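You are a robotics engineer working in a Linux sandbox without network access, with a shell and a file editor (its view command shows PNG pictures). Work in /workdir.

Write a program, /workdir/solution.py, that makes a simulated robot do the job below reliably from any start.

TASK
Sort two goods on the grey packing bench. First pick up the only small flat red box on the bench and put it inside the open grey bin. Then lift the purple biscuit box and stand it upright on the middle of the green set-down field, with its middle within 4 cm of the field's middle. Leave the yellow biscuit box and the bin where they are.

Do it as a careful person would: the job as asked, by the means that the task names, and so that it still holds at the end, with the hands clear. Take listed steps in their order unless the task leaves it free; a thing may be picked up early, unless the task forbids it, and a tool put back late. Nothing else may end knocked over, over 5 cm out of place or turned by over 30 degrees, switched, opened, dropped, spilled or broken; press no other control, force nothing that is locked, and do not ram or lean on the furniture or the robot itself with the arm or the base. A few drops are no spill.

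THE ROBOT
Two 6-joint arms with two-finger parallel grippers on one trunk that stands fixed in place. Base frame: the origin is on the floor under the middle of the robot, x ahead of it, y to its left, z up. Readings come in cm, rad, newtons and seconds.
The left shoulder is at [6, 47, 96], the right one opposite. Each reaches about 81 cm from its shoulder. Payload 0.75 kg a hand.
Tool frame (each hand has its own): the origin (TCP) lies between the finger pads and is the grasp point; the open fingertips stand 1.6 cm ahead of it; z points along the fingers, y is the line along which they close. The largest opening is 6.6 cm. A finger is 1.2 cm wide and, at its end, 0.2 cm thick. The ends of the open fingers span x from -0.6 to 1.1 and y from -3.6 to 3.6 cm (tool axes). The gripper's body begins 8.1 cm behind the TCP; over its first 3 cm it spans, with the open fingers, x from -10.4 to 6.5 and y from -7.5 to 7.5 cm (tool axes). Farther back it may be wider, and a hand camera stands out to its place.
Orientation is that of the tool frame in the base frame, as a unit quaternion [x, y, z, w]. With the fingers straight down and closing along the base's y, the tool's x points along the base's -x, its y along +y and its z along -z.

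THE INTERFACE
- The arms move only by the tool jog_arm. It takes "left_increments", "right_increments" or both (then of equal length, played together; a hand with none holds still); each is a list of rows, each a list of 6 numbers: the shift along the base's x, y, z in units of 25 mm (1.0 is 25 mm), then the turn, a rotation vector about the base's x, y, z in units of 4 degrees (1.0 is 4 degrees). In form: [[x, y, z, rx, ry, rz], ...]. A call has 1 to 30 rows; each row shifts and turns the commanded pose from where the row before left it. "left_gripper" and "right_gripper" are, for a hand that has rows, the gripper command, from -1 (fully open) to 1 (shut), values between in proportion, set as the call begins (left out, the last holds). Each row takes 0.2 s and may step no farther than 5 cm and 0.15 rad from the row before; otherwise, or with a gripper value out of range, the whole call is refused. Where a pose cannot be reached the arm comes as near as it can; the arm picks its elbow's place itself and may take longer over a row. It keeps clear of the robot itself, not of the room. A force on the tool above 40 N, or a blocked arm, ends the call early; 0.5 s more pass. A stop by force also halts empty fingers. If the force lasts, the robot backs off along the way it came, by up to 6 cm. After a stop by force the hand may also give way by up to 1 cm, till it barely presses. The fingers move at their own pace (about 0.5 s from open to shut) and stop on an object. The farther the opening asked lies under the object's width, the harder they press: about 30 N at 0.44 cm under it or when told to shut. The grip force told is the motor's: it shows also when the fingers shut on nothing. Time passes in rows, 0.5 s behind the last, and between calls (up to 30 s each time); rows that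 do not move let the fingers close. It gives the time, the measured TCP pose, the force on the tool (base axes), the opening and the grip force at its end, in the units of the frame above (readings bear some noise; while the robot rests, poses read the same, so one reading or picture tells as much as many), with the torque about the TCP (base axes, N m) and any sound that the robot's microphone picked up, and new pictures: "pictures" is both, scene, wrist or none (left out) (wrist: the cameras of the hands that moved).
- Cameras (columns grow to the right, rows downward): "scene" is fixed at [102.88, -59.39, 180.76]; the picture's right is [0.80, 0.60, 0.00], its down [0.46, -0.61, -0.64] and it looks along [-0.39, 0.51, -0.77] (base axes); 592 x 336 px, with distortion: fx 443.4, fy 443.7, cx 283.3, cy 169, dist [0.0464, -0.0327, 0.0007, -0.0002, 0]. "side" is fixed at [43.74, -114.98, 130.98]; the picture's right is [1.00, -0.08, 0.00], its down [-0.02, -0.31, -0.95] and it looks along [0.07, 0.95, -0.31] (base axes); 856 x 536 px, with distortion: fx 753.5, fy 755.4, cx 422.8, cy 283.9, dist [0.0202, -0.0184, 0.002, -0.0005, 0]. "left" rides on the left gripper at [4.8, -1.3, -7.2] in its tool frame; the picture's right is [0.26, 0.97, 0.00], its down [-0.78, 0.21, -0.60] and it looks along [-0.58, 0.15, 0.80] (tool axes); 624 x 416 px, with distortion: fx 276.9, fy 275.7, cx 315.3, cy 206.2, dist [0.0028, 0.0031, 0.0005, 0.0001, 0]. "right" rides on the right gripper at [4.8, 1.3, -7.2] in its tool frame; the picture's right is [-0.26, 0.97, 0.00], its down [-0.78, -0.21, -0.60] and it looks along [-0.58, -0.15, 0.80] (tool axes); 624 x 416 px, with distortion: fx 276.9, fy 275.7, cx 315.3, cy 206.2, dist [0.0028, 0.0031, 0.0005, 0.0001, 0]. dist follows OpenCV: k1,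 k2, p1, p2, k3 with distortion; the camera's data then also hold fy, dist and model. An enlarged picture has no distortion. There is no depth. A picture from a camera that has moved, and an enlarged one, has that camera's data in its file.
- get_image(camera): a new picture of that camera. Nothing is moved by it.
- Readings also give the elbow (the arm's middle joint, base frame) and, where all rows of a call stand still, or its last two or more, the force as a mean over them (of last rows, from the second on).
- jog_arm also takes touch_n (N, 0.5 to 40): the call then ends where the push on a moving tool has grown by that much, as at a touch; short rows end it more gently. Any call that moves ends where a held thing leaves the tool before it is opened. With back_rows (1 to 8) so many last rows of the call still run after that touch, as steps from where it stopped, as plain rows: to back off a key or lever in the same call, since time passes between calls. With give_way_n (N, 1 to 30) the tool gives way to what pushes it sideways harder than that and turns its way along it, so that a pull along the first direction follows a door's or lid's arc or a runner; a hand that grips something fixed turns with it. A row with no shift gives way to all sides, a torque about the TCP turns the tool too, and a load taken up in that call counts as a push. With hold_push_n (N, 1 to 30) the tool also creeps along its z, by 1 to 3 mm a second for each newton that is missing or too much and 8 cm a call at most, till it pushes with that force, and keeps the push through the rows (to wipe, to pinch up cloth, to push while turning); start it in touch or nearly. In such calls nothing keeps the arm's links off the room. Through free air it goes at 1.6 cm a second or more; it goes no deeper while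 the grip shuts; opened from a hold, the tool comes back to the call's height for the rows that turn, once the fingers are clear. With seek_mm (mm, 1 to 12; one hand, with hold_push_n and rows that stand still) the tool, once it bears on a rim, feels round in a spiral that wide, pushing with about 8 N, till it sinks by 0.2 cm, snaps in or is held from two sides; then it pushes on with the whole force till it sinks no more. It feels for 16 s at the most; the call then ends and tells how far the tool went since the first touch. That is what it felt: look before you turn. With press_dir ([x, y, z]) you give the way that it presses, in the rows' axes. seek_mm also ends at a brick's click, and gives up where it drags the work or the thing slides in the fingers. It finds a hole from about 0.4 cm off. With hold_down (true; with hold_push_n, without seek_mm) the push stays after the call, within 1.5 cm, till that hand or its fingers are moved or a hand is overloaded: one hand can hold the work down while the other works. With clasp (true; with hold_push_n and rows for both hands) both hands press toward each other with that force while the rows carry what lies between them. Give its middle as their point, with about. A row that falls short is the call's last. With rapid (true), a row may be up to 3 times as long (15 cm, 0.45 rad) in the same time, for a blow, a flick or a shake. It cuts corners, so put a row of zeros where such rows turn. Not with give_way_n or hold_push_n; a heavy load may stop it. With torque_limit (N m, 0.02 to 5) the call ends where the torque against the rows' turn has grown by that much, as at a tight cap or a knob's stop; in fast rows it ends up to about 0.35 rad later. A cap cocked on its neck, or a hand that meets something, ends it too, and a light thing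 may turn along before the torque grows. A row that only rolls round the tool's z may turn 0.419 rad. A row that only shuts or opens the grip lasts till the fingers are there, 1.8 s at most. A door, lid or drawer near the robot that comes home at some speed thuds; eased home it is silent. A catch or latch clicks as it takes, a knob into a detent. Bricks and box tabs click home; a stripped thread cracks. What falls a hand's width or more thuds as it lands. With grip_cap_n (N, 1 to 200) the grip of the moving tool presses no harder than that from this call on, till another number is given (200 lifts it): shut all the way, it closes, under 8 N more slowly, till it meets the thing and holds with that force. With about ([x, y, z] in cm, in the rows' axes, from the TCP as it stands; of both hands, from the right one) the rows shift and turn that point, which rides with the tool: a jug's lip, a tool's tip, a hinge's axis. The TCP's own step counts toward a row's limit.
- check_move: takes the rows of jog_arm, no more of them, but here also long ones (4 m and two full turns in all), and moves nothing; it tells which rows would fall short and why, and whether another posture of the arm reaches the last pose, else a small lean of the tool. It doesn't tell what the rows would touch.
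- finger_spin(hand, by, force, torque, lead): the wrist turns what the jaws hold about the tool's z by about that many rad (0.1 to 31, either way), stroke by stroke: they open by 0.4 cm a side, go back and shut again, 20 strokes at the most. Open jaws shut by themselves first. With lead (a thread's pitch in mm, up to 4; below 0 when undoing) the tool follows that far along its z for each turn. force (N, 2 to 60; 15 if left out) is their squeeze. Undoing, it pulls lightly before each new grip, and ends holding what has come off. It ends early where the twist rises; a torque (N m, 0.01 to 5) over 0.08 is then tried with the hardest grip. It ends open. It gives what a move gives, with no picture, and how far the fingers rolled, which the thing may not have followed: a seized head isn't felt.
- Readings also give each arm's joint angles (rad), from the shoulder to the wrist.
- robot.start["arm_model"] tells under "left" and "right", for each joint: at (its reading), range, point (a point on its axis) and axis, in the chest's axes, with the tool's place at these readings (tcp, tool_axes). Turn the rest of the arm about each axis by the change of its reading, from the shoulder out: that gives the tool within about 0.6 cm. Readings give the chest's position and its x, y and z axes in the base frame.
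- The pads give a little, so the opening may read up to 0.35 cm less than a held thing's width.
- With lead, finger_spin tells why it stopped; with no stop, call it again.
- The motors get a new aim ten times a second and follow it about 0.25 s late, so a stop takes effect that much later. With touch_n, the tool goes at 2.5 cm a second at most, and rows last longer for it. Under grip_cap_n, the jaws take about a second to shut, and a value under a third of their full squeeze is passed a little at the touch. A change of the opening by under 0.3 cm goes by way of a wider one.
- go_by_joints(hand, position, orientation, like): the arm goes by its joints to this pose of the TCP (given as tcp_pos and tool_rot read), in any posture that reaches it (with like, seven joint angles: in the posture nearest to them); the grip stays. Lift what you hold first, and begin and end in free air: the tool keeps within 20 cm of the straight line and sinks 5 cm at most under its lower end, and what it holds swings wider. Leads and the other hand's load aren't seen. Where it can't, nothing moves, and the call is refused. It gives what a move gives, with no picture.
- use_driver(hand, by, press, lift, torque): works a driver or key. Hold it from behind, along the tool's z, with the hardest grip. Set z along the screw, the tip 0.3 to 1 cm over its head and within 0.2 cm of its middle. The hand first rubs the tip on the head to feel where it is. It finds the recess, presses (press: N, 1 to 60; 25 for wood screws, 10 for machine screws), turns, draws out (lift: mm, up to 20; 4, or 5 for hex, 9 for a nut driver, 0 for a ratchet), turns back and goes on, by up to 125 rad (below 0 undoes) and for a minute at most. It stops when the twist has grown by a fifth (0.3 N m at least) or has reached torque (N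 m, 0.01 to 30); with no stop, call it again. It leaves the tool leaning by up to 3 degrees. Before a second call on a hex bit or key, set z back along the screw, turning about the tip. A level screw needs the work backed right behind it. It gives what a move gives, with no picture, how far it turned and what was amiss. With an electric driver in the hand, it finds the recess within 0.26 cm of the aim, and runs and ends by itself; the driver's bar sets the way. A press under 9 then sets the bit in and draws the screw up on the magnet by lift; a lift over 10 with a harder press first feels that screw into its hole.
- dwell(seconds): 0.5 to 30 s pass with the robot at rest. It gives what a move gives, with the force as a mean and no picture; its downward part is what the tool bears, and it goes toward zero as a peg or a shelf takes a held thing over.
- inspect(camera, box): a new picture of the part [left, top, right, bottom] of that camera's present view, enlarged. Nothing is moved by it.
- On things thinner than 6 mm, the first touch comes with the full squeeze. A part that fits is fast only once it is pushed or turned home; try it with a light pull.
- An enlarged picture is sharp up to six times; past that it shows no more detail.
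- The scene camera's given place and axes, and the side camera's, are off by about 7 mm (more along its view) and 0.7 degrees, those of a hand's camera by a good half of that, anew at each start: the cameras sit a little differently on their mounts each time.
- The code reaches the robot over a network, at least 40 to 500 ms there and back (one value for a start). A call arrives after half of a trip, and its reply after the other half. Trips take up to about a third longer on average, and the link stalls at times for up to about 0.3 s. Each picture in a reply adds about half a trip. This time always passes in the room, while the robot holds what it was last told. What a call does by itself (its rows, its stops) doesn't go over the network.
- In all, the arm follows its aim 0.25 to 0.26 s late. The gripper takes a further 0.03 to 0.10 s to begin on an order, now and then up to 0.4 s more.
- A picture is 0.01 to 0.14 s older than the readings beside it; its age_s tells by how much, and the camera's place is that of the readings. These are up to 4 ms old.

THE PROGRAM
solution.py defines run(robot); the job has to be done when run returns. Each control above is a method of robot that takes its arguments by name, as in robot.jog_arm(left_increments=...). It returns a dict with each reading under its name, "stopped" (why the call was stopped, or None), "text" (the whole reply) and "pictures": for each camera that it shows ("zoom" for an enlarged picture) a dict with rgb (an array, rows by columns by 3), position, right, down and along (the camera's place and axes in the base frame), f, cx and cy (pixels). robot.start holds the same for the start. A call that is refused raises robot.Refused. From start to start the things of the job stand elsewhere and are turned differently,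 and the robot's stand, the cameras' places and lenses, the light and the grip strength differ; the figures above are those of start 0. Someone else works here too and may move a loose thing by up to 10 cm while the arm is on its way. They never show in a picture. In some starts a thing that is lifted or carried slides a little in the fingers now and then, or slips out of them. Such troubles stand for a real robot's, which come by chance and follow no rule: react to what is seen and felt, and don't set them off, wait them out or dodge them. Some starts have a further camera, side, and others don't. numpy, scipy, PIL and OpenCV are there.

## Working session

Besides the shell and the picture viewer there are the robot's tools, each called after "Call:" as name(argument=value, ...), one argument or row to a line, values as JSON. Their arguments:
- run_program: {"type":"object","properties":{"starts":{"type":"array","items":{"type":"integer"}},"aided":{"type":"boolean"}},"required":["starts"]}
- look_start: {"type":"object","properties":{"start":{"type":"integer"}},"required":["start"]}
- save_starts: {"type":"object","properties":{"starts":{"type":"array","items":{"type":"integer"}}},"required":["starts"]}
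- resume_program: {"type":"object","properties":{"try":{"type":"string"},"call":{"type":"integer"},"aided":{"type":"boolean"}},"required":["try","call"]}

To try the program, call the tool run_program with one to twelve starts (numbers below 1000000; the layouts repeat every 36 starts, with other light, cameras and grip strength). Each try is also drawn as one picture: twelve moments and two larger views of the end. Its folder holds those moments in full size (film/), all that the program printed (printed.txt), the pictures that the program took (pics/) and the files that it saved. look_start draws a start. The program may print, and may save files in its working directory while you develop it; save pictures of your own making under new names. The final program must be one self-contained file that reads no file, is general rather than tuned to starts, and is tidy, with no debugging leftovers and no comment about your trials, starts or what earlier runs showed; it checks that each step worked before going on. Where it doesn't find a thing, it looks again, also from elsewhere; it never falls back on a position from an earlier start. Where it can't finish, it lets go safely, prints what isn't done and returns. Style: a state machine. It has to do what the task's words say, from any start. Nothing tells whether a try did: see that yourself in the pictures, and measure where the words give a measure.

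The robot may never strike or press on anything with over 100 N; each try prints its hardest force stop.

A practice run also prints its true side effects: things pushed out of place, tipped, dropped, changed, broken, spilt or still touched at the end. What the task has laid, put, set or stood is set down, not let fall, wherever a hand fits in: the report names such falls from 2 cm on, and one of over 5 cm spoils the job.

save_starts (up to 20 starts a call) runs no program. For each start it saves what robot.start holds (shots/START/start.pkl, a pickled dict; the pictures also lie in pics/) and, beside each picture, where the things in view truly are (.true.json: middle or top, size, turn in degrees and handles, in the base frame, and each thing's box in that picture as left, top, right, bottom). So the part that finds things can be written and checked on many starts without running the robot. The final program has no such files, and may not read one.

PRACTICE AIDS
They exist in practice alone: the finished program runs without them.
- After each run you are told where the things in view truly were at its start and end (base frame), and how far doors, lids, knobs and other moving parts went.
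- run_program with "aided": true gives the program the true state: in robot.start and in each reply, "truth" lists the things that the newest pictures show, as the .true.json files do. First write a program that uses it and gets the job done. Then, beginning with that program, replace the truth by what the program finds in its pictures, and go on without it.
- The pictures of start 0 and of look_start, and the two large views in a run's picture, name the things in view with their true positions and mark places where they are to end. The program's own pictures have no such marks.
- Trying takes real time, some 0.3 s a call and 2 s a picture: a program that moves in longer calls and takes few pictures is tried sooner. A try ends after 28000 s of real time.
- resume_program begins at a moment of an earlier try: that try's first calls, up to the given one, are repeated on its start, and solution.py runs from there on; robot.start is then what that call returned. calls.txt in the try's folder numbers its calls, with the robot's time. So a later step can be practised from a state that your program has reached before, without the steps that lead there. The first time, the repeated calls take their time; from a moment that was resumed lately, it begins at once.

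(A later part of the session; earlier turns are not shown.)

```bash
cd /workdir && ls && wc -l src/*.py && cat src/f_job.py
```

```text
dev
pics
runs
shots
solution.py
src
start0
tab.py
  276 src/a_geometry.py
  327 src/b_vision.py
   48 src/c_mount.py
  175 src/d_motion.py
  260 src/e_plans.py
  407 src/f_job.py
 1493 total
# --------------------------------------------------------------- the state machine

COLOUR = {"red": "red", "biscuit": "purple"}
GRIP_WIDTH = {"red": (1.3, 2.8), "biscuit": (5.3, 6.35)}
FINDERS = {"bin": (find_bin, 0.62), "field": (find_field, 0.2)}
FIELD_TOLERANCE, MOST_SETBACKS, MOST_STEPS = 2.6, 12, 70
LEVEL = np.array([1.0, 1.0, 0.0])

# `load` is the held box in the tool's frame.
Held = namedtuple("Held", "name side load")


def rest_posture(side, outward):
    return np.array([outward * np.sign(SHOULDER[side][1]), -0.45, 1.75, 0.0, 1.75, 0.0])


def best_fit(view, boxes, names, spread, search):
    """The best fit from several starting places across the picture."""
    starts = [s * search * view.pose.R[:, k] for s, k in ((0, 0), (1, 0), (-1, 0), (1, 1), (-1, 1))]
    return max((Fit(view, [box.shifted(start) for box in boxes], [COLOUR[name] for name in names], spread,
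                    (0.3, 0.3, 0.03), search) for start in starts), key=lambda fit: fit.score)


class Job:
    """Each state is a method that does one step and returns the name of the next state."""

    def __init__(self, robot):
        self.robot = robot
        pictures = robot.start["pictures"]
        self.arms = {side: Arm(robot, side) for side in SHOULDER}
        self.cameras = {side: HandCamera(pictures[side], arm.tool) for side, arm in self.arms.items()}
        self.fixed = {name: View(pictures[name], white_balance(pictures[name]))
                      for name in ("scene", "side") if name in pictures}
        self.drift = {name: np.zeros(3) for name in self.fixed}
        self.things, self.source = {}, {}
        self.held = self.next_plan = None
        self.planner = Planner(self.things, self.arms, self.cameras)
        self.red_done = self.biscuit_done = False
        self.setbacks = 0

    def run(self):
        state = "begin"
        for _ in range(MOST_STEPS):
            if state == "done" or self.setbacks > MOST_SETBACKS:
                break
            try:
                state = getattr(self, state)()
            except (Setback, self.robot.Refused) as trouble:
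                print(f"{state}: {trouble}")
                self.setbacks += 1
                self.planner.variety = min(0.4 * (self.setbacks - 1), 2.0)
                state = "recover"
        if state == "done":
            print("The red box is in the bin and the purple box stands on the field.")
        else:
            self.give_up()

    # ---- looking

    def hand_view(self, side, tool=None):
        arm = self.arms[side]
        picture = self.robot.get_image(camera=side)["pictures"][side]
        return self.cameras[side].view(picture, tool or arm.tool, arm.opening)

    def fixed_view(self, camera, around=None, half=16.0):
        """A fixed camera's picture, enlarged around a place if one is given; None if that is out of view."""
        whole = self.fixed[camera]
        if around is None:
            picture = self.robot.get_image(camera=camera)["pictures"][camera]
        else:
            centre = whole.project(around - self.drift[camera])
            pixels = whole.K[0, 0] * half / whole.depth(around)
            box = np.clip([centre - pixels, centre + pixels], 0, [whole.width, whole.height]).astype(int)
            if (box[1] - box[0]).min() < max(pixels * 0.7, 8):
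                return None
            picture = self.robot.inspect(camera=camera, box=box.ravel().tolist())["pictures"]["zoom"]
        view = View(picture, whole.gains)
        view.pose = view.pose.shifted(self.drift[camera])
        view.solids = [solid for arm in self.arms.values() for solid in arm_solids(arm.side, arm.q, arm.opening)]
        return view

    def views(self):
        """Pictures of the bench from one place after another, each with its camera's name."""
        for camera in self.fixed:
            yield camera, self.fixed_view(camera)
        for side in SHOULDER:
            for inward in (0.9, 0.45):
                self.arms[side].travel(rest_posture(side, -inward) + [0, 0.45, -0.45, 0, 0, 0], self.planner.space(side))
                yield side, self.hand_view(side)
            self.park(side)

    def seek_goods(self, camera, view):
        """The upright box, with the flat one on it if that is still there."""
        places = view.blobs("purple", BENCH_Z + BISCUIT_SIZE[2] / 2, 12)
        if places and camera in self.fixed:
            view = self.fixed_view(camera, places[0] + UP) or view
        fit = None if self.red_done else find_box(view, "purple", BISCUIT_SIZE, carrying=("red", RED_SIZE))
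        fit = fit or find_box(view, "purple", BISCUIT_SIZE)
        return dict(zip(("biscuit", "red"), fit.boxes)) if fit else {}

    def seek(self, camera, view, found):
        """Add to `found` what this picture shows of the things that are still missing."""
        before = set(found)
        if "biscuit" not in found:
            found.update(self.seek_goods(camera, view))
        if "yellow" not in found:
            for place in view.blobs("yellow", BENCH_Z + BISCUIT_SIZE[2] / 2, 45)[:1]:
                if place[0] > 30:
                    found["yellow"] = Box.standing(place, 0, [14.0, 14.0, BISCUIT_SIZE[2]])
        goods = [found[name] for name in COLOUR if name in found]
        for name, (finder, good) in FINDERS.items():
            if name not in found:
                box, quality = finder(view, goods + [found[key] for key in found.keys() & {"bin"}])
                if quality > good:
                    found[name] = box
        if "red" not in found and "bin" in found and red_in_bin(view, found["bin"], goods) > 10:
            self.red_done = True
        self.source.update({name: camera for name in found.keys() - before})

    def reframe(self, camera, shift):
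        """Shift a fixed camera and all that it has found, so that they agree with the arm at work."""
        self.drift[camera] = self.drift[camera] + shift * LEVEL
        for name, box in self.things.items():
            if self.source[name] == camera:
                self.things[name] = box.shifted(shift * LEVEL)

    def refit(self, side, names, boxes, first):
        """The boxes as the hand's camera sees them now, starting from where they are thought to be."""
        view = self.hand_view(side)
        if first:
            spread = (2.5, 2.5, 2.5, 0.1, 0.1, 0.2) if self.held else (2.5, 2.5, 1.5, 0.06, 0.06, 0.1)
            fit = best_fit(view, boxes, names, spread, 3.5)
        else:
            fit = Fit(view, boxes, [COLOUR[name] for name in names], (0.8, 0.8, 0.8, 0.03, 0.03, 0.04),
                      (0.3, 0.3, 0.03), 1.5)
        if fit.match[0] < 0.55 or fit.hits[0] < 14:
            raise Setback(f"the {side} hand does not see the {COLOUR[names[0]]} box where it should be")
        return fit.boxes

    def compare_cameras(self, names, boxes):
        """Set the camera that found these boxes right by where the hand's camera now sees them."""
        camera, known = self.source[names[0]], [self.things[name] for name in names]
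        view = self.fixed_view(camera, known[0].p) if camera in self.fixed else None
        fit = view and Fit(view, known, [COLOUR[name] for name in names], ON_BENCH, (0.3, 0.3, 0.03))
        if fit and fit.sound():
            self.reframe(camera, boxes[0].p - fit.box.p)
        self.things.update(zip(names, boxes))

    def carried(self):
        return self.arms[self.held.side].tool @ self.held.load

    def find_again(self, name, camera):
        """The bin or the field, looked for near its last place; None if it doesn't show well."""
        finder, good = FINDERS[name]
        in_front = [self.things[key] for key in COLOUR if key in self.things] + [self.carried()]
        box, quality = finder(self.fixed_view(camera), in_front, near=self.things[name].p)
        return box if quality > good else None

    def bin_has_moved(self):
        tub = self.things["bin"]
        seen = self.source["bin"] in self.fixed and self.find_again("bin", self.source["bin"])
        if seen and np.linalg.norm(seen.p - tub.p) + 12 * abs(np.sin(seen.yaw - tub.yaw)) > 2.0:
            self.things["bin"] = seen
            return True
        return False

    def compare_load(self, target):
        """Set the target's place right by a fixed camera that shows both it and the held box."""
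        carried = self.carried()
        for camera in sorted(self.fixed, key=lambda camera: camera != self.source[target]):
            view = self.fixed_view(camera, carried.p, 15.0)
            fit = view and best_fit(view, [carried], [self.held.name], (3.0, 3.0, 1.0, 0.08, 0.08, 0.08), 3.5)
            if fit and fit.sound(0.6, 20):
                seen = self.things[target] if camera == self.source[target] else self.find_again(target, camera)
                if seen:
                    self.things[target], self.source[target] = seen, camera
                    return self.reframe(camera, carried.p - fit.box.p)

    def check_hold(self):
        """Make sure that the box is still in the hand, and see how it sits there."""
        name, side, load = self.held
        if not self.holds(side, name):
            raise Setback(f"the {COLOUR[name]} box is no longer in the hand")
        fit = Fit(self.hand_view(side, Pose(np.zeros(3))), [load], [COLOUR[name]], (1.0, 0.1, 1.0, 0.02, 0.2, 0.02))
        if fit.sound():
            self.held = Held(name, side, fit.box)

    # ---- moves shared by several states

    def park(self, side):
        """Draw the arm aside, to where it hides the least from the scene camera."""
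        grid = np.array(list(itertools.product(range(24, 80, 5), range(-38, 48, 5), (BENCH_Z, BENCH_Z + 12))))
        eye = self.fixed["scene"].pose.p

        def hidden(outward):
            solids = arm_solids(side, rest_posture(side, outward), OPEN)
            return np.any([solid.hides(eye, grid, 2.0) for solid in solids], axis=0).mean() + 0.01 * outward

        self.arms[side].travel(rest_posture(side, min((0.3, 0.8, 1.4), key=hidden)), self.planner.space(side))

    def carry(self, q):
        arm = self.arms[self.held.side]
        arm.travel(q, self.planner.space(arm.side, opening=arm.opening, load=self.held.load))

    def holds(self, side, name):
        return GRIP_WIDTH[name][0] < self.arms[side].opening < GRIP_WIDTH[name][1]

    def line_up(self, plan, names, standoff, within):
        """Bring the open hand to its standoff from the grip, by its own camera. Returns the box."""
        arm, boxes = self.arms[plan.side], [self.things[name] for name in names]
        space = self.planner.space(plan.side)
        look = self.planner.look(plan._replace(box=boxes[0]), space)
        if look is None:
            raise Setback("there is no room to look at the box")
        if arm.opening < OPEN - 0.1:
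            arm.set_fingers(OPEN)
        arm.travel(look.q, space)
        boxes = self.refit(plan.side, names, boxes, first=True)
        if self.held is None:
            self.compare_cameras(names, boxes)
        q = posture_near(plan.side, boxes[0] @ plan.grip, arm.q, 0.04)
        if q is None or (self.held is None and self.planner.space(plan.side, names).room(q) < 0.8):
            raise Setback("the grip that was chosen cannot be had where the box is")
        for _ in range(5):
            arm.straight((boxes[0] @ plan.grip).backed(standoff), within=within)
            boxes = self.refit(plan.side, names, boxes, first=False)
            miss = (boxes[0] @ plan.grip).backed(standoff - TIP).to_own(arm.tool.to_base([0, 0, TIP]))
            if (np.abs(miss) < [0.7, within, 0.7]).all():
                return boxes[0]
        raise Setback("the hand does not come into line with the box")

    def take_hold(self, name, side, box, grip):
        self.arms[side].set_fingers(0)
        if not self.holds(side, name):
            raise Setback(f"the fingers did not close on the {COLOUR[name]} box")
        self.held = Held(name, side, grip.inverse() @ box.at(np.zeros(3), np.eye(3)))
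        self.things.pop(name, None)

    def draw_up(self, arm, height):
        """Raise the hand by up to that height, drawing it in where the arm is too short."""
        inward = unit((SHOULDER[arm.side] - arm.tool.p) * LEVEL)
        for share, pull in itertools.product((1.0, 0.5), (0.0, 0.3)):
            goal = arm.tool.shifted(share * height * (UP + pull * inward))
            if line(arm.side, arm.q, goal):
                return arm.straight(goal, within=1.0)

    def set_down(self, plan, target, hover):
        """Carry the held box over its place, line it up there, and lower it until it bears."""
        arm = self.arms[plan.side]
        self.carry(posture_near(plan.side, (plan.box @ plan.grip).shifted(hover * UP), plan.q))
        self.check_hold()
        if target == "bin" and self.bin_has_moved():
            raise Setback("the bin has been moved")
        before = self.things[target].p
        self.compare_load(target)
        box = plan.box.shifted(self.things[target].p - before)
        pose = box @ self.held.load.inverse()
        if np.linalg.norm(pose.p - (box @ plan.grip).p) > 1.5:
            raise Setback("the box has slid in the fingers")
        if posture_near(plan.side, pose.shifted(-2 * UP), arm.q, 0.04) is None:
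            raise Setback("the place is out of reach")
        start = pose.shifted((hover - 1) * UP)
        arm.straight(start, within=0.4)
        corners = box.corners()
        foot = pose.to_own(corners[corners[:, 2] < corners[:, 2].min() + 0.1].mean(0))
        lowered = arm.feel(start, -(hover + 2.5) * UP, foot)
        if lowered is None or lowered < hover - 4.5:
            raise Setback("the box does not come to rest where it should")

    # ---- states

    def begin(self):
        for arm in self.arms.values():
            arm.swing(arm.q - [0, 0.05, 0, 0, 0, 0])
        return "survey"

    def survey(self):
        for side in self.arms:
            self.park(side)
            self.hand_view(side)
        found = {name: self.things[name] for name in self.things.keys() & {"field"}}
        self.things.pop("red", None)
        for camera, view in self.views():
            self.seek(camera, view, found)
            self.things.update(found)
            if {"biscuit", "bin", "field"} <= found.keys() and (self.red_done or "red" in found):
                break
        else:
            raise Setback("not all things can be found")
        self.biscuit_done = np.linalg.norm((found["biscuit"].p - found["field"].p)[:2]) < FIELD_TOLERANCE
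        if not self.red_done:
            return "pinch_red"
        return "done" if self.biscuit_done else "grip_biscuit"

    def pinch_red(self):
        plan = self.planner.pinch()
        if plan is None:
            raise Setback("no hand reaches the red box")
        arm = self.arms[plan.side]
        red = self.line_up(plan, ["red", "biscuit"], RED_STANDOFF, 0.4)
        arm.straight((red @ plan.grip).shifted(0.3 * UP), step=0.8, within=0.2)
        self.take_hold("red", plan.side, red, plan.grip)
        self.draw_up(arm, 6.0)
        return "route_red"

    def route_red(self):
        """Decide whether the hand that has the red box can lay it into the bin itself."""
        self.check_hold()
        self.bin_has_moved()
        side, grip = self.held.side, self.held.load.inverse()
        self.next_plan = own = self.planner.lay(side, grip)
        if own and own.cost < 3.5:
            return "lay_red"
        plans = self.planner.hand_over(side, grip)
        if plans and (own is None or plans[1].cost + 2.5 < own.cost):
            self.next_plan = plans
            return "pass_red"
        if own is None:
            raise Setback("no hand reaches into the bin")
        return "lay_red"

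    def pass_red(self):
        give, take = self.next_plan
        giver, taker = self.arms[give.side], self.arms[take.side]
        self.carry(give.q)
        self.check_hold()
        self.things["red"] = self.carried()
        try:
            red = self.line_up(take, ["red"], RED_STANDOFF + 0.8, 0.4)
        finally:
            del self.things["red"]
        taker.straight(red @ take.grip, step=0.8, within=0.2)
        self.take_hold("red", take.side, red, take.grip)
        giver.set_fingers(OPEN)
        giver.straight(giver.tool.backed(7.0))
        self.park(give.side)
        return "route_red"

    def lay_red(self):
        arm = self.arms[self.held.side]
        self.set_down(self.next_plan, "bin", RED_HOVER)
        arm.set_fingers(RED_RELEASE)
        self.held = None
        arm.straight(arm.tool.backed(5.0), step=0.5)
        self.draw_up(arm, 9.0)
        arm.set_fingers(OPEN)
        return "survey"

    def grip_biscuit(self):
        plans = self.planner.move_biscuit()
        if plans is None:
            raise Setback("no hand can take the purple box to the field")
        take, put = plans
        self.next_plan = self.things["field"].inverse() @ put.box
        arm, standoff = self.arms[take.side], biscuit_standoff(take.grip)
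        biscuit = self.line_up(take, ["biscuit"], standoff, 0.12)
        goal = biscuit @ take.grip
        if arm.feel(goal.backed(standoff), standoff * goal.R[:, 2], [0, 0, TIP], step=0.9) is not None:
            raise Setback("a finger has met the purple box")
        self.take_hold("biscuit", take.side, biscuit, take.grip)
        self.draw_up(arm, BISCUIT_HOVER)
        return "stand_biscuit"

    def stand_biscuit(self):
        self.check_hold()
        arm, grip = self.arms[self.held.side], self.held.load.inverse()
        staging = np.linalg.norm(self.next_plan.p[:2]) > 4
        places = [(0.0, self.things["field"] @ self.next_plan)] if staging else self.planner.field_places()
        plan = (self.planner.stand(arm.side, grip, places, arm.q)
                or self.planner.stand(arm.side, grip, self.planner.bench_places(), arm.q))
        if plan is None:
            raise Setback("there is no place to stand the purple box")
        self.set_down(plan, "field", BISCUIT_HOVER)
        arm.set_fingers(OPEN)
        self.things["biscuit"], self.held = self.carried(), None
        arm.straight(arm.tool.backed(biscuit_standoff(grip) + 1.5), step=0.6)
        return "survey"

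    def recover(self):
        for arm in self.arms.values():
            arm.refresh()
        if self.held and not self.holds(self.held.side, self.held.name):
            self.held = None
        for arm in self.arms.values():
            if self.held and self.held.side == arm.side:
                continue
            if arm.opening < OPEN - 0.1:
                arm.set_fingers(OPEN)
            if arm.tool.p[2] < 109:
                if line(arm.side, arm.q, arm.tool.backed(6.0)):
                    arm.straight(arm.tool.backed(6.0))
                self.draw_up(arm, 8.0)
            self.park(arm.side)
        if self.held is None:
            return "survey"
        foot = self.carried().corners()[:, 2].min()
        clear = BENCH_Z + (BISCUIT_HOVER if self.held.name == "biscuit" else RED_HOVER)
        if foot < clear - 1:
            self.draw_up(self.arms[self.held.side], clear - foot)
        return "route_red" if self.held.name == "red" else "stand_biscuit"

    def give_up(self):
        print("Not done")


def run(robot):
    Job(robot).run()
```

```bash
cd /workdir && ls runs | tail -20 && cat runs/012_start1/trace.txt | head -200
```

```text
003_start0
004_start0
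005_start21
005_start26
006_start21
007_start1
007_start12
007_start18
007_start22
008_start13
008_start16
008_start2
008_start30
008_start5
008_start7
009_start1
010_start1
011_start3
012_start1
012_start12
   swing left [3 0 2 2 3 3]
   swing right [2 5 3 2 4 4]
STATE survey #2 t=2
   #3 7 l n21 at [ 28.05  53.6  113.66] err [ 0.03 -0.21 -0.06] dq [-5  1  1 -5  2 -3] way +-+-++ F [11.1, 1.8, 7.5] o 6.59
   #5 11 r n14 at [ 28.03 -53.75 113.57] err [ 0.01  0.06 -0.14] dq [ 0  1  4  3 -1  2] way --+++- F [13.2, -1.8, 8.2] o 6.58
  goods #8 scene {'biscuit': '[ 47.1  -21.39  82.  ] yaw 138 tilt 0.0', 'red': '[ 47.31 -21.14  88.5 ] yaw -131 tilt 0.0'}
  find_bin #8 [47.94  8.61 81.25] yaw 85 tilt 0.0 q 0.92
  find_field #8 [ 60.  -19.2  76.5] yaw 90 tilt 0.0 q 0.92
STATE pinch_red #8 t=11
   #9 27 r n30 at [ 38.31 -31.68  93.43] err [ 0.11  0.03 -0.07] dq [ 0  1 -5 -3 -6  3] way ++++-- F [4.6, -2.5, 6.6] o 6.58
  refit #10 right ['red', 'biscuit'] [ 46.16 -18.26  90.17] yaw -126 tilt 3.6 d [-1.15  2.88  1.67] match [1. 1.] [65, 33] mount [-0.5   0.23  0.7 ]
  reframe scene [-1.14  2.87  1.67] now [-1.14  2.87  0.  ]
  compare_cameras #11 [0.93 0.91] [80, 92]
   #12 31 r n9 at [ 40.84 -25.38  89.5 ] err [-0.01  0.06 -0.11] dq [ 3  0  1  5 -6 -2] way ++-++- F [-6.7, -3.2, 11.9] o 6.58
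  refit #13 right ['red', 'biscuit'] [ 46.49 -18.69  89.92] yaw -126 tilt 3.6 d [ 0.33 -0.44 -0.25] match [0.97 1.  ] [92, 31] mount [-0.5   0.23  0.69]
   #14 34 r n7 at [ 43.39 -23.08  89.72] err [ 0.1   0.02 -0.16] dq [ 2  3 -2  6 -5  1] way ++-+-+ F [-9.3, -6.0, 8.8] o 6.58
   #16 fingers right 0 1.89 24.1
   #17 39 r n8 at [ 43.29 -22.77  95.22] err [-0.1   0.16 -0.37] dq [  0   7  -3 -13  -6  10] way +-+--+ F [9.8, 3.8, -14.4] o 1.89
STATE route_red #17 t=39
  hold #18 x [-0.09 -0.    0.16] [-0.05  1.1   0.2 ] [0.98] [58] o 1.89
  find_bin #19 [46.8  11.49 81.25] yaw 86 tilt 0.0 q 0.93
STATE pass_red #19 t=39
   #20 46 r n10 at [ 35.7   -5.28 105.73] err [-0.12  0.2  -0.28] dq [ 7  4  0  4 -7 -5] way +----+ F [0.1, -2.2, -11.5] o 1.89
  hold #21 x [ 0.01 -0.01  0.02] [-0.09  0.12  0.25] [0.93] [56] o 1.89
   #22 51 l n20 at [ 39.43  15.33 110.42] err [-0.07 -0.02 -0.18] dq [-1 -2  5  4 -5  5] way -++--+ F [3.1, 0.0, 6.1] o 6.59
  refit #23 left ['red'] [ 39.91  -0.17 107.82] yaw -102 tilt 5.9 d [ 3.05 -0.39  2.14] match [0.92] [93] mount [-0.28 -0.14  0.17]
   #24 54 l n9 at [ 41.76   8.11 106.9 ] err [-0.02 -0.13 -0.04] dq [-2 -1 -4  7 -7 -3] way -+---+ F [-14.0, 8.6, 0.7] o 6.59
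  refit #25 left ['red'] [ 40.09  -0.31 107.5 ] yaw -103 tilt 6.9 d [ 0.18 -0.15 -0.32] match [1.] [105] mount [-0.28 -0.14  0.17]
   #26 56 l n8 at [ 41.03   3.93 106.88] err [-0.03  0.03 -0.11] dq [ 0  0  2  1  0 -6] way -+---- F [-15.0, 10.4, 0.4] o 6.59
   #28 fingers left 0 1.89 24.2
   #29 fingers right 6.6 6.57 0.1
   #30 64 r n8 at [ 34.31 -12.05 106.07] err [-0.11  0.04 -0.25] dq [ 3  2  5  2 -1 -8] way --+-++ F [11.5, 10.8, -5.2] o 6.57
   #31 70 r n27 at [ 28.   -53.94 113.67] err [-0.02 -0.13 -0.04] dq [-4  3 -1 -2  2 -2] way ----++ F [1.8, 1.3, -10.2] o 6.57
STATE route_red #31 t=70
  hold #32 x [0.15 0.01 0.32] [ 0.08  0.97 -0.1 ] [0.92] [61] o 1.89
  find_bin #33 [47.2  11.46 81.25] yaw 86 tilt 0.0 q 0.80
STATE lay_red #33 t=70
   #34 75 l n16 at [46.56  8.44 97.88] err [-0.04 -0.08  0.15] dq [-2  1 -8  4  7  0] way ---+-- F [-3.7, 2.1, -1.4] o 1.9
  hold #35 x [-0.03 -0.03 -0.21] [-0.44 -0.15 -0.16] [0.97] [65] o 1.9
  find_bin #36 [47.2  11.44 81.25] yaw 84 tilt 0.0 q 0.77
  find_bin #39 [49.4   8.5  81.25] yaw 86 tilt 0.0 q 0.78
  reframe side [-1.11  0.31  0.93] now [-1.11  0.31  0.  ]
  compare_load #39 side [(0.89, 78), (0.51, 46), (0.24, 23), (0.55, 40), (0.42, 33)]
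   #40 80 l n5 at [47.99  5.75 96.34] err [-0.07 -0.02 -0.19] dq [-2  2  0  6  1  1] way -+-++- F [-20.2, 13.3, -0.3] o 1.9
   #41 81 l n1 at [48.13  5.84 95.88] err [ 0.06  0.07 -0.07] dq [ 3  3 -2 -3  4  8] way +++--+ F [4.9, -3.3, 6.4] o 1.9
   #42 82 l n1 at [48.07  5.81 95.36] err [ 0.    0.05 -0.02] dq [ 0  0 -2  5  3 -4] way -++--+ F [4.5, -1.8, 6.4] o 1.9
   #43 82 l n1 at [48.01  5.78 94.68] err [-0.06  0.01 -0.12] dq [ 0  0  5 -1 -3  1] way -++--+ F [5.1, -2.9, 6.4] o 1.9
   #44 83 l n1 at [48.03  5.74 94.17] err [-0.03 -0.02 -0.04] dq [ 0  1 -1 -1  2 -3] way -++--+ F [4.1, -2.1, 6.4] o 1.9
   #45 84 l n1 at [48.04  5.76 93.67] err [-0.03 -0.    0.04] dq [ 0 -1  1  0  0  0] way -++--+ F [5.9, -2.6, 6.3] o 1.9
   #46 85 l n1 at [48.1   5.73 93.01] err [ 0.04 -0.04 -0.05] dq [ 0  2 -2  0 -1  0] way -++--+ F [5.3, -2.3, 5.9] o 1.9
   #47 85 l n1 at [48.02  5.75 92.57] err [-0.05 -0.01  0.1 ] dq [ 0 -2  1 -1  0  2] way -++--+ F [4.2, -1.6, 6.0] o 1.9
   #48 86 l n1 at [48.01  5.77 91.84] err [-0.06  0.   -0.05] dq [ 0 -2  6 -3 -4  7] way -++--+ F [4.5, -3.2, 5.6] o 1.9
   #49 87 l n1 at [47.99  5.78 91.26] err [-0.07  0.01 -0.05] dq [ 0 -1  3 -1  0  3] way -++--+ F [4.8, -2.9, 6.9] o 1.9
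   #50 88 l n1 at [48.04  5.74 90.63] err [-0.03 -0.03 -0.1 ] dq [ 0  3 -3  0  3 -2] way -++--+ F [1.1, -0.2, 3.7] o 1.9
   #51 88 l n1 at [48.18  5.72 90.41] err [ 0.12 -0.04  0.26] dq [ 0 -3 -3  3 -2 -8] way -++--+ F [4.4, -2.4, 5.0] o 1.9
   #52 89 l n1 at [48.02  5.83 89.27] err [-0.04  0.07 -0.3 ] dq [ 0  3  4  2 -3 -1] way -++--+ F [-6.2, 3.4, 0.6] o 1.9
   #53 90 l n1 at [48.07  5.85 89.13] err [-0.    0.08  0.14] dq [ 0 -4  1  8  1 -6] way -++--+ F [5.4, -2.9, 4.7] o 1.9
   #54 91 l n1 at [48.07  5.69 88.45] err [ 0.01 -0.07  0.04] dq [ 0  1 -1 -3  0  4] way -++--+ F [5.8, -2.9, 4.2] o 1.9
   #55 92 l n1 at [48.    5.72 87.87] err [-0.06 -0.05  0.04] dq [ 0 -1  1 -5  1  6] way -++--+ F [5.5, -3.2, 5.0] o 1.9
   #56 92 l n1 at [48.07  5.69 87.3 ] err [ 0.   -0.08  0.05] dq [ 0  1 -2 -4  1  7] way -++--+ F [3.7, -2.4, 4.9] o 1.9
   #57 93 l n1 at [48.03  5.72 86.74] err [-0.03 -0.05  0.07] dq [ 0 -1  1 -4  0 -1] way -++--+ F [6.7, -3.1, 6.0] o 1.9
   #58 94 l n1 at [48.24  5.79 86.53] err [0.17 0.02 0.43] dq [ 3 -6 -2 -3  1 -6] way -++--+ F [4.0, -1.6, 8.4] o 1.9
   #59 95 l n1 at [48.31  5.8  86.45] err [0.24 0.03 0.35] dq [ 3 -6  1 -4 -6 -6] way -+++-+ F [1.7, 1.0, 7.3] o 1.9
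   #60 95 l n1 at [48.31  5.8  86.45] err [0. 0. 0.] dq [ 0  0  0  0  0 -2] way -+++-+ F [0.3, -0.7, 4.7] o 1.9
  feel 10.051379862724561
   #61 fingers left 3.8 3.79 0.0
   #62 100 l n13 at [48.46  8.87 90.27] err [ 0.01 -0.11  0.02] dq [-1  2 -4 -1  1 -1] way +-++++ F [18.2, -12.4, -4.3] o 3.79
   #63 103 l n10 at [48.52  9.03 99.41] err [0.06 0.15 0.13] dq [ 4 -3  1 -3  2  3] way +--++- F [-3.0, 0.6, -10.0] o 3.79
   #64 fingers left 6.6 6.58 0.2
STATE survey #64 t=104
   #65 109 l n21 at [ 27.88  53.85 113.57] err [-0.14  0.03 -0.14] dq [ 5 -2  6 -2  1  9] way +-++++ F [10.1, 1.8, 7.5] o 6.58
  goods #69 scene {'biscuit': '[ 46.07 -18.44  82.  ] yaw 139 tilt 0.0'}
  find_bin #69 [46.99 11.51 81.25] yaw 85 tilt 0.0 q 0.75
STATE grip_biscuit #69 t=109
   #70 122 r n23 at [ 44.3  -16.78  96.81] err [0.08 0.04 0.04] dq [-1 -1  1  1 -6 -5] way ++---- F [-9.5, -12.8, -1.9] o 6.57
  refit #71 right ['biscuit'] [ 48.22 -22.18  82.51] yaw 139 tilt 0.6 d [ 2.16 -3.74  0.51] match [0.91] [49] mount [-0.5   0.23  0.69]
  reframe scene [ 2.17 -3.73  0.51] now [ 1.03 -0.86  0.  ]
  compare_cameras #72 [0.98] [107]
   #73 126 r n9 at [ 46.14 -20.41  90.6 ] err [ 0.03 -0.05 -0.07] dq [-1  1  1 -2 -1  1] way -++--+ F [1.8, 3.8, 5.8] o 6.57
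grip_biscuit: the right hand does not see the purple box where it should be
STATE recover #74 t=126
   #77 130 r n8 at [ 43.75 -18.36  95.58] err [-0.07  0.05 -0.12] dq [ 2  1  2 -1 -2  0] way +--++- F [0.3, -0.9, -8.4] o 6.57
   #78 132 r n9 at [ 43.71 -18.36 103.47] err [-0.04  0.01 -0.11] dq [ 1  0  4  0 -2  2] way +--++- F [0.0, -1.5, -10.0] o 6.57
   #79 138 r n23 at [ 27.96 -53.85 113.56] err [-0.06 -0.04 -0.15] dq [-5  1  4  3  1 -3] way --++++ F [11.9, -3.0, 8.3] o 6.57
STATE survey #79 t=138
  goods #83 scene {'biscuit': '[ 51.73 -28.09  82.  ] yaw 140 tilt 0.0'}
  find_bin #83 [49.1   8.11 81.25] yaw 85 tilt 0.0 q 0.73
STATE grip_biscuit #83 t=138
   #84 150 r n23 at [ 49.89 -26.45  96.9 ] err [0.07 0.07 0.12] dq [ 0 -3  1  0 -7 -4] way ++---- F [-12.9, -9.7, -1.0] o 6.57
  refit #85 right ['biscuit'] [ 51.44 -28.08  82.29] yaw 141 tilt 1.9 d [-0.29  0.    0.29] match [0.99] [87] mount [-0.5   0.23  0.7 ]
  reframe scene [-0.32 -0.    0.29] now [ 0.7  -0.86  0.  ]
  compare_cameras #86 [0.96] [109]
   #87 153 r n8 at [ 49.37 -26.13  90.39] err [ 0.05 -0.03 -0.02] dq [-1 -1  2 -1 -5  4] way +++--+ F [3.6, 2.1, 5.7] o 6.57
  refit #88 right ['biscuit'] [ 51.61 -27.63  82.27] yaw 141 tilt 3.1 d [ 0.17  0.45 -0.02] match [1.] [59] mount [-0.5   0.23  0.7 ]
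   #89 154 r n1 at [ 49.45 -25.41  90.22] err [ 0.03  0.08 -0.11] dq [ 0  2 -1  1 -4 -3] way ++--++ F [-13.9, -12.6, -1.0] o 6.57
   #90 155 r n1 at [ 49.47 -25.52  90.28] err [ 0.05 -0.03 -0.05] dq [ 0  2 -1 -4  0  2] way +---++ F [0.8, -0.5, -7.2] o 6.57
  refit #91 right ['biscuit'] [ 51.67 -27.65  82.37] yaw 141 tilt 3.6 d [ 0.06 -0.02  0.1 ] match [1.] [57] mount [-0.5   0.23  0.7 ]
   #92 156 r n1 at [ 49.78 -25.8   89.98] err [ 0.04 -0.06  0.23] dq [-2 -6  1  1 -1  0] way -++--+ F [2.4, 2.9, 6.2] o 6.57
   #93 156 r n1 at [ 50.06 -26.17  88.97] err [ 0.01 -0.14 -0.14] dq [-4  1  1  3 -1  1] way -++--+ F [1.8, 1.9, 6.4] o 6.57
   #94 157 r n1 at [ 50.4  -26.35  88.46] err [ 0.03 -0.04  0.  ] dq [-2 -2  3 -1 -5 -2] way -++--+ F [2.3, 4.1, 6.1] o 6.57
   #95 158 r n1 at [ 50.69 -26.58  87.8 ] err [ 0.02  0.01 -0.  ] dq [ 0 -2  4 -1 -7 -1] way -++--+ F [2.9, 3.6, 6.1] o 6.57
   #96 159 r n1 at [ 50.88 -26.88  87.05] err [-0.1   0.   -0.11] dq [ 3  3  0 -2  4  4] way -+---+ F [-11.8, -8.0, 3.5] o 6.57
   #97 160 r n1 at [ 51.21 -27.22  86.41] err [-0.09 -0.06 -0.1 ] dq [ 1  3 -1 -2  7  0] way -+---+ F [-12.1, -7.5, 3.4] o 6.57
   #98 160 r n1 at [ 51.68 -27.46  86.01] err [ 0.07 -0.01  0.14] dq [-2 -3 -1  2  0  0] way -++--+ F [1.2, 1.7, 6.5] o 6.57
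  feel None
   #100 fingers right 0 5.82 23.4
   #101 165 r n7 at [ 51.57 -27.52  90.46] err [-0.13 -0.1  -0.44] dq [-2  4  7  4 -6 -1] way ---++- F [-1.4, -0.7, -11.7] o 5.82
STATE stand_biscuit #101 t=165
  hold #102 x [-0.14 -0.03  0.28] [-0.45  0.45  0.06] [1.] [15] o 5.82
   #103 169 r n12 at [ 60.74 -20.23  90.63] err [ 0.03 -0.11 -0.19] dq [-3  1  3  5 -5 -2] way -+-+-- F [-21.4, -11.9, -1.7] o 5.82
  hold #104 x [-0.01 -0.01  0.03] [-0.09  0.04  0.05] [1.] [15] o 5.82
  reframe scene [ 0.11  1.47 -0.17] now [0.81 0.61 0.  ]
  compare_load #105 scene [(1.0, 78), (1.0, 78), (1.0, 79), (0.42, 37), (0.98, 80)]
   #106 171 r n4 at [ 60.89 -18.82  89.81] err [ 0.07 -0.16 -0.03] dq [ -4   1  -3   7   3 -11] way ++--++ F [-21.4, -15.4, -3.2] o 5.82
   #107 172 r n1 at [ 60.75 -18.68  89.14] err [-0.07 -0.02 -0.12] dq [ 0 -1  6  1 -4  2] way +++--+ F [5.3, 1.6, 4.3] o 5.82
   #108 173 r n1 at [ 60.8  -18.68  88.54] err [-0.03 -0.02 -0.14] dq [ 0  2  1  0 -1  2] way +++--+ F [5.2, 2.7, 5.5] o 5.82
   #109 173 r n1 at [ 60.8  -18.59  88.09] err [-0.02  0.07 -0.02] dq [ 1  2 -3  3  3  1] way +++--+ F [4.7, 1.9, 5.4] o 5.82
   #110 174 r n1 at [ 60.8  -18.62  87.52] err [-0.03  0.04 -0.01] dq [ 1 -2  6 -2 -7 -3] way +++--+ F [-3.1, -2.8, 2.4] o 5.82
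   #111 175 r n1 at [ 60.77 -18.71  86.88] err [-0.05 -0.05 -0.08] dq [ 1  1 -1 -3  5 -3] way +++--+ F [-0.6, -1.1, 3.7] o 5.82
   #112 176 r n1 at [ 60.83 -18.57  86.48] err [0.  0.1 0.1] dq [ 1 -3  4  0 -7 -3] way +++--+ F [3.2, 2.4, 4.7] o 5.82
   #113 177 r n1 at [ 60.77 -18.63  85.75] err [-0.06  0.03 -0.06] dq [ 1  1 -1  1  3  3] way +++--+ F [1.8, 1.8, 4.9] o 5.82
   #114 177 r n1 at [ 60.87 -18.61  85.48] err [0.05 0.05 0.25] dq [ 1 -2 -4 -1  4  5] way +++--+ F [4.6, 2.3, 6.2] o 5.82
   #115 178 r n1 at [ 61.03 -18.59  85.34] err [0.21 0.08 0.69] dq [ 1 -8 -4 -7  0  5] way +++--+ F [3.6, 2.3, 10.0] o 5.82
   #116 179 r n1 at [ 61.05 -18.52  85.35] err [0.23 0.14 0.71] dq [ 1 -8 -4 -5 -3 -2] way ++++-- F [3.2, 1.8, 11.8] o 5.82
   #117 180 r n1 at [ 61.09 -18.53  85.36] err [ 0.04 -0.01  0.01] dq [-1  0  0  2 -2 -6] way ++++-- F [-6.2, -4.4, 6.8] o 5.82
  feel 4.4857671106680765
   #118 fingers right 6.6 6.6 0.1
   #119 184 r n14 at [ 57.65 -18.55  91.05] err [ 0.12  0.02 -0.  ] dq [-1  2 -3  2 -3  9] way +-++++ F [20.3, 12.9, -3.9] o 6.6
STATE survey #119 t=184
   #121 191 r n29 at [ 27.99 -53.72 113.45] err [-0.03  0.09 -0.27] dq [ 5  1  8 -2 -1  9] way --++++ F [12.3, -3.1, 9.9] o 6.6
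  goods #124 scene {'biscuit': '[ 61.09 -17.94  82.  ] yaw 1 tilt 0.0'}
  find_bin #124 [48.81  9.34 81.25] yaw 85 tilt 0.0 q 0.74
The red box is in the bin and the purple box stands on the field.
```

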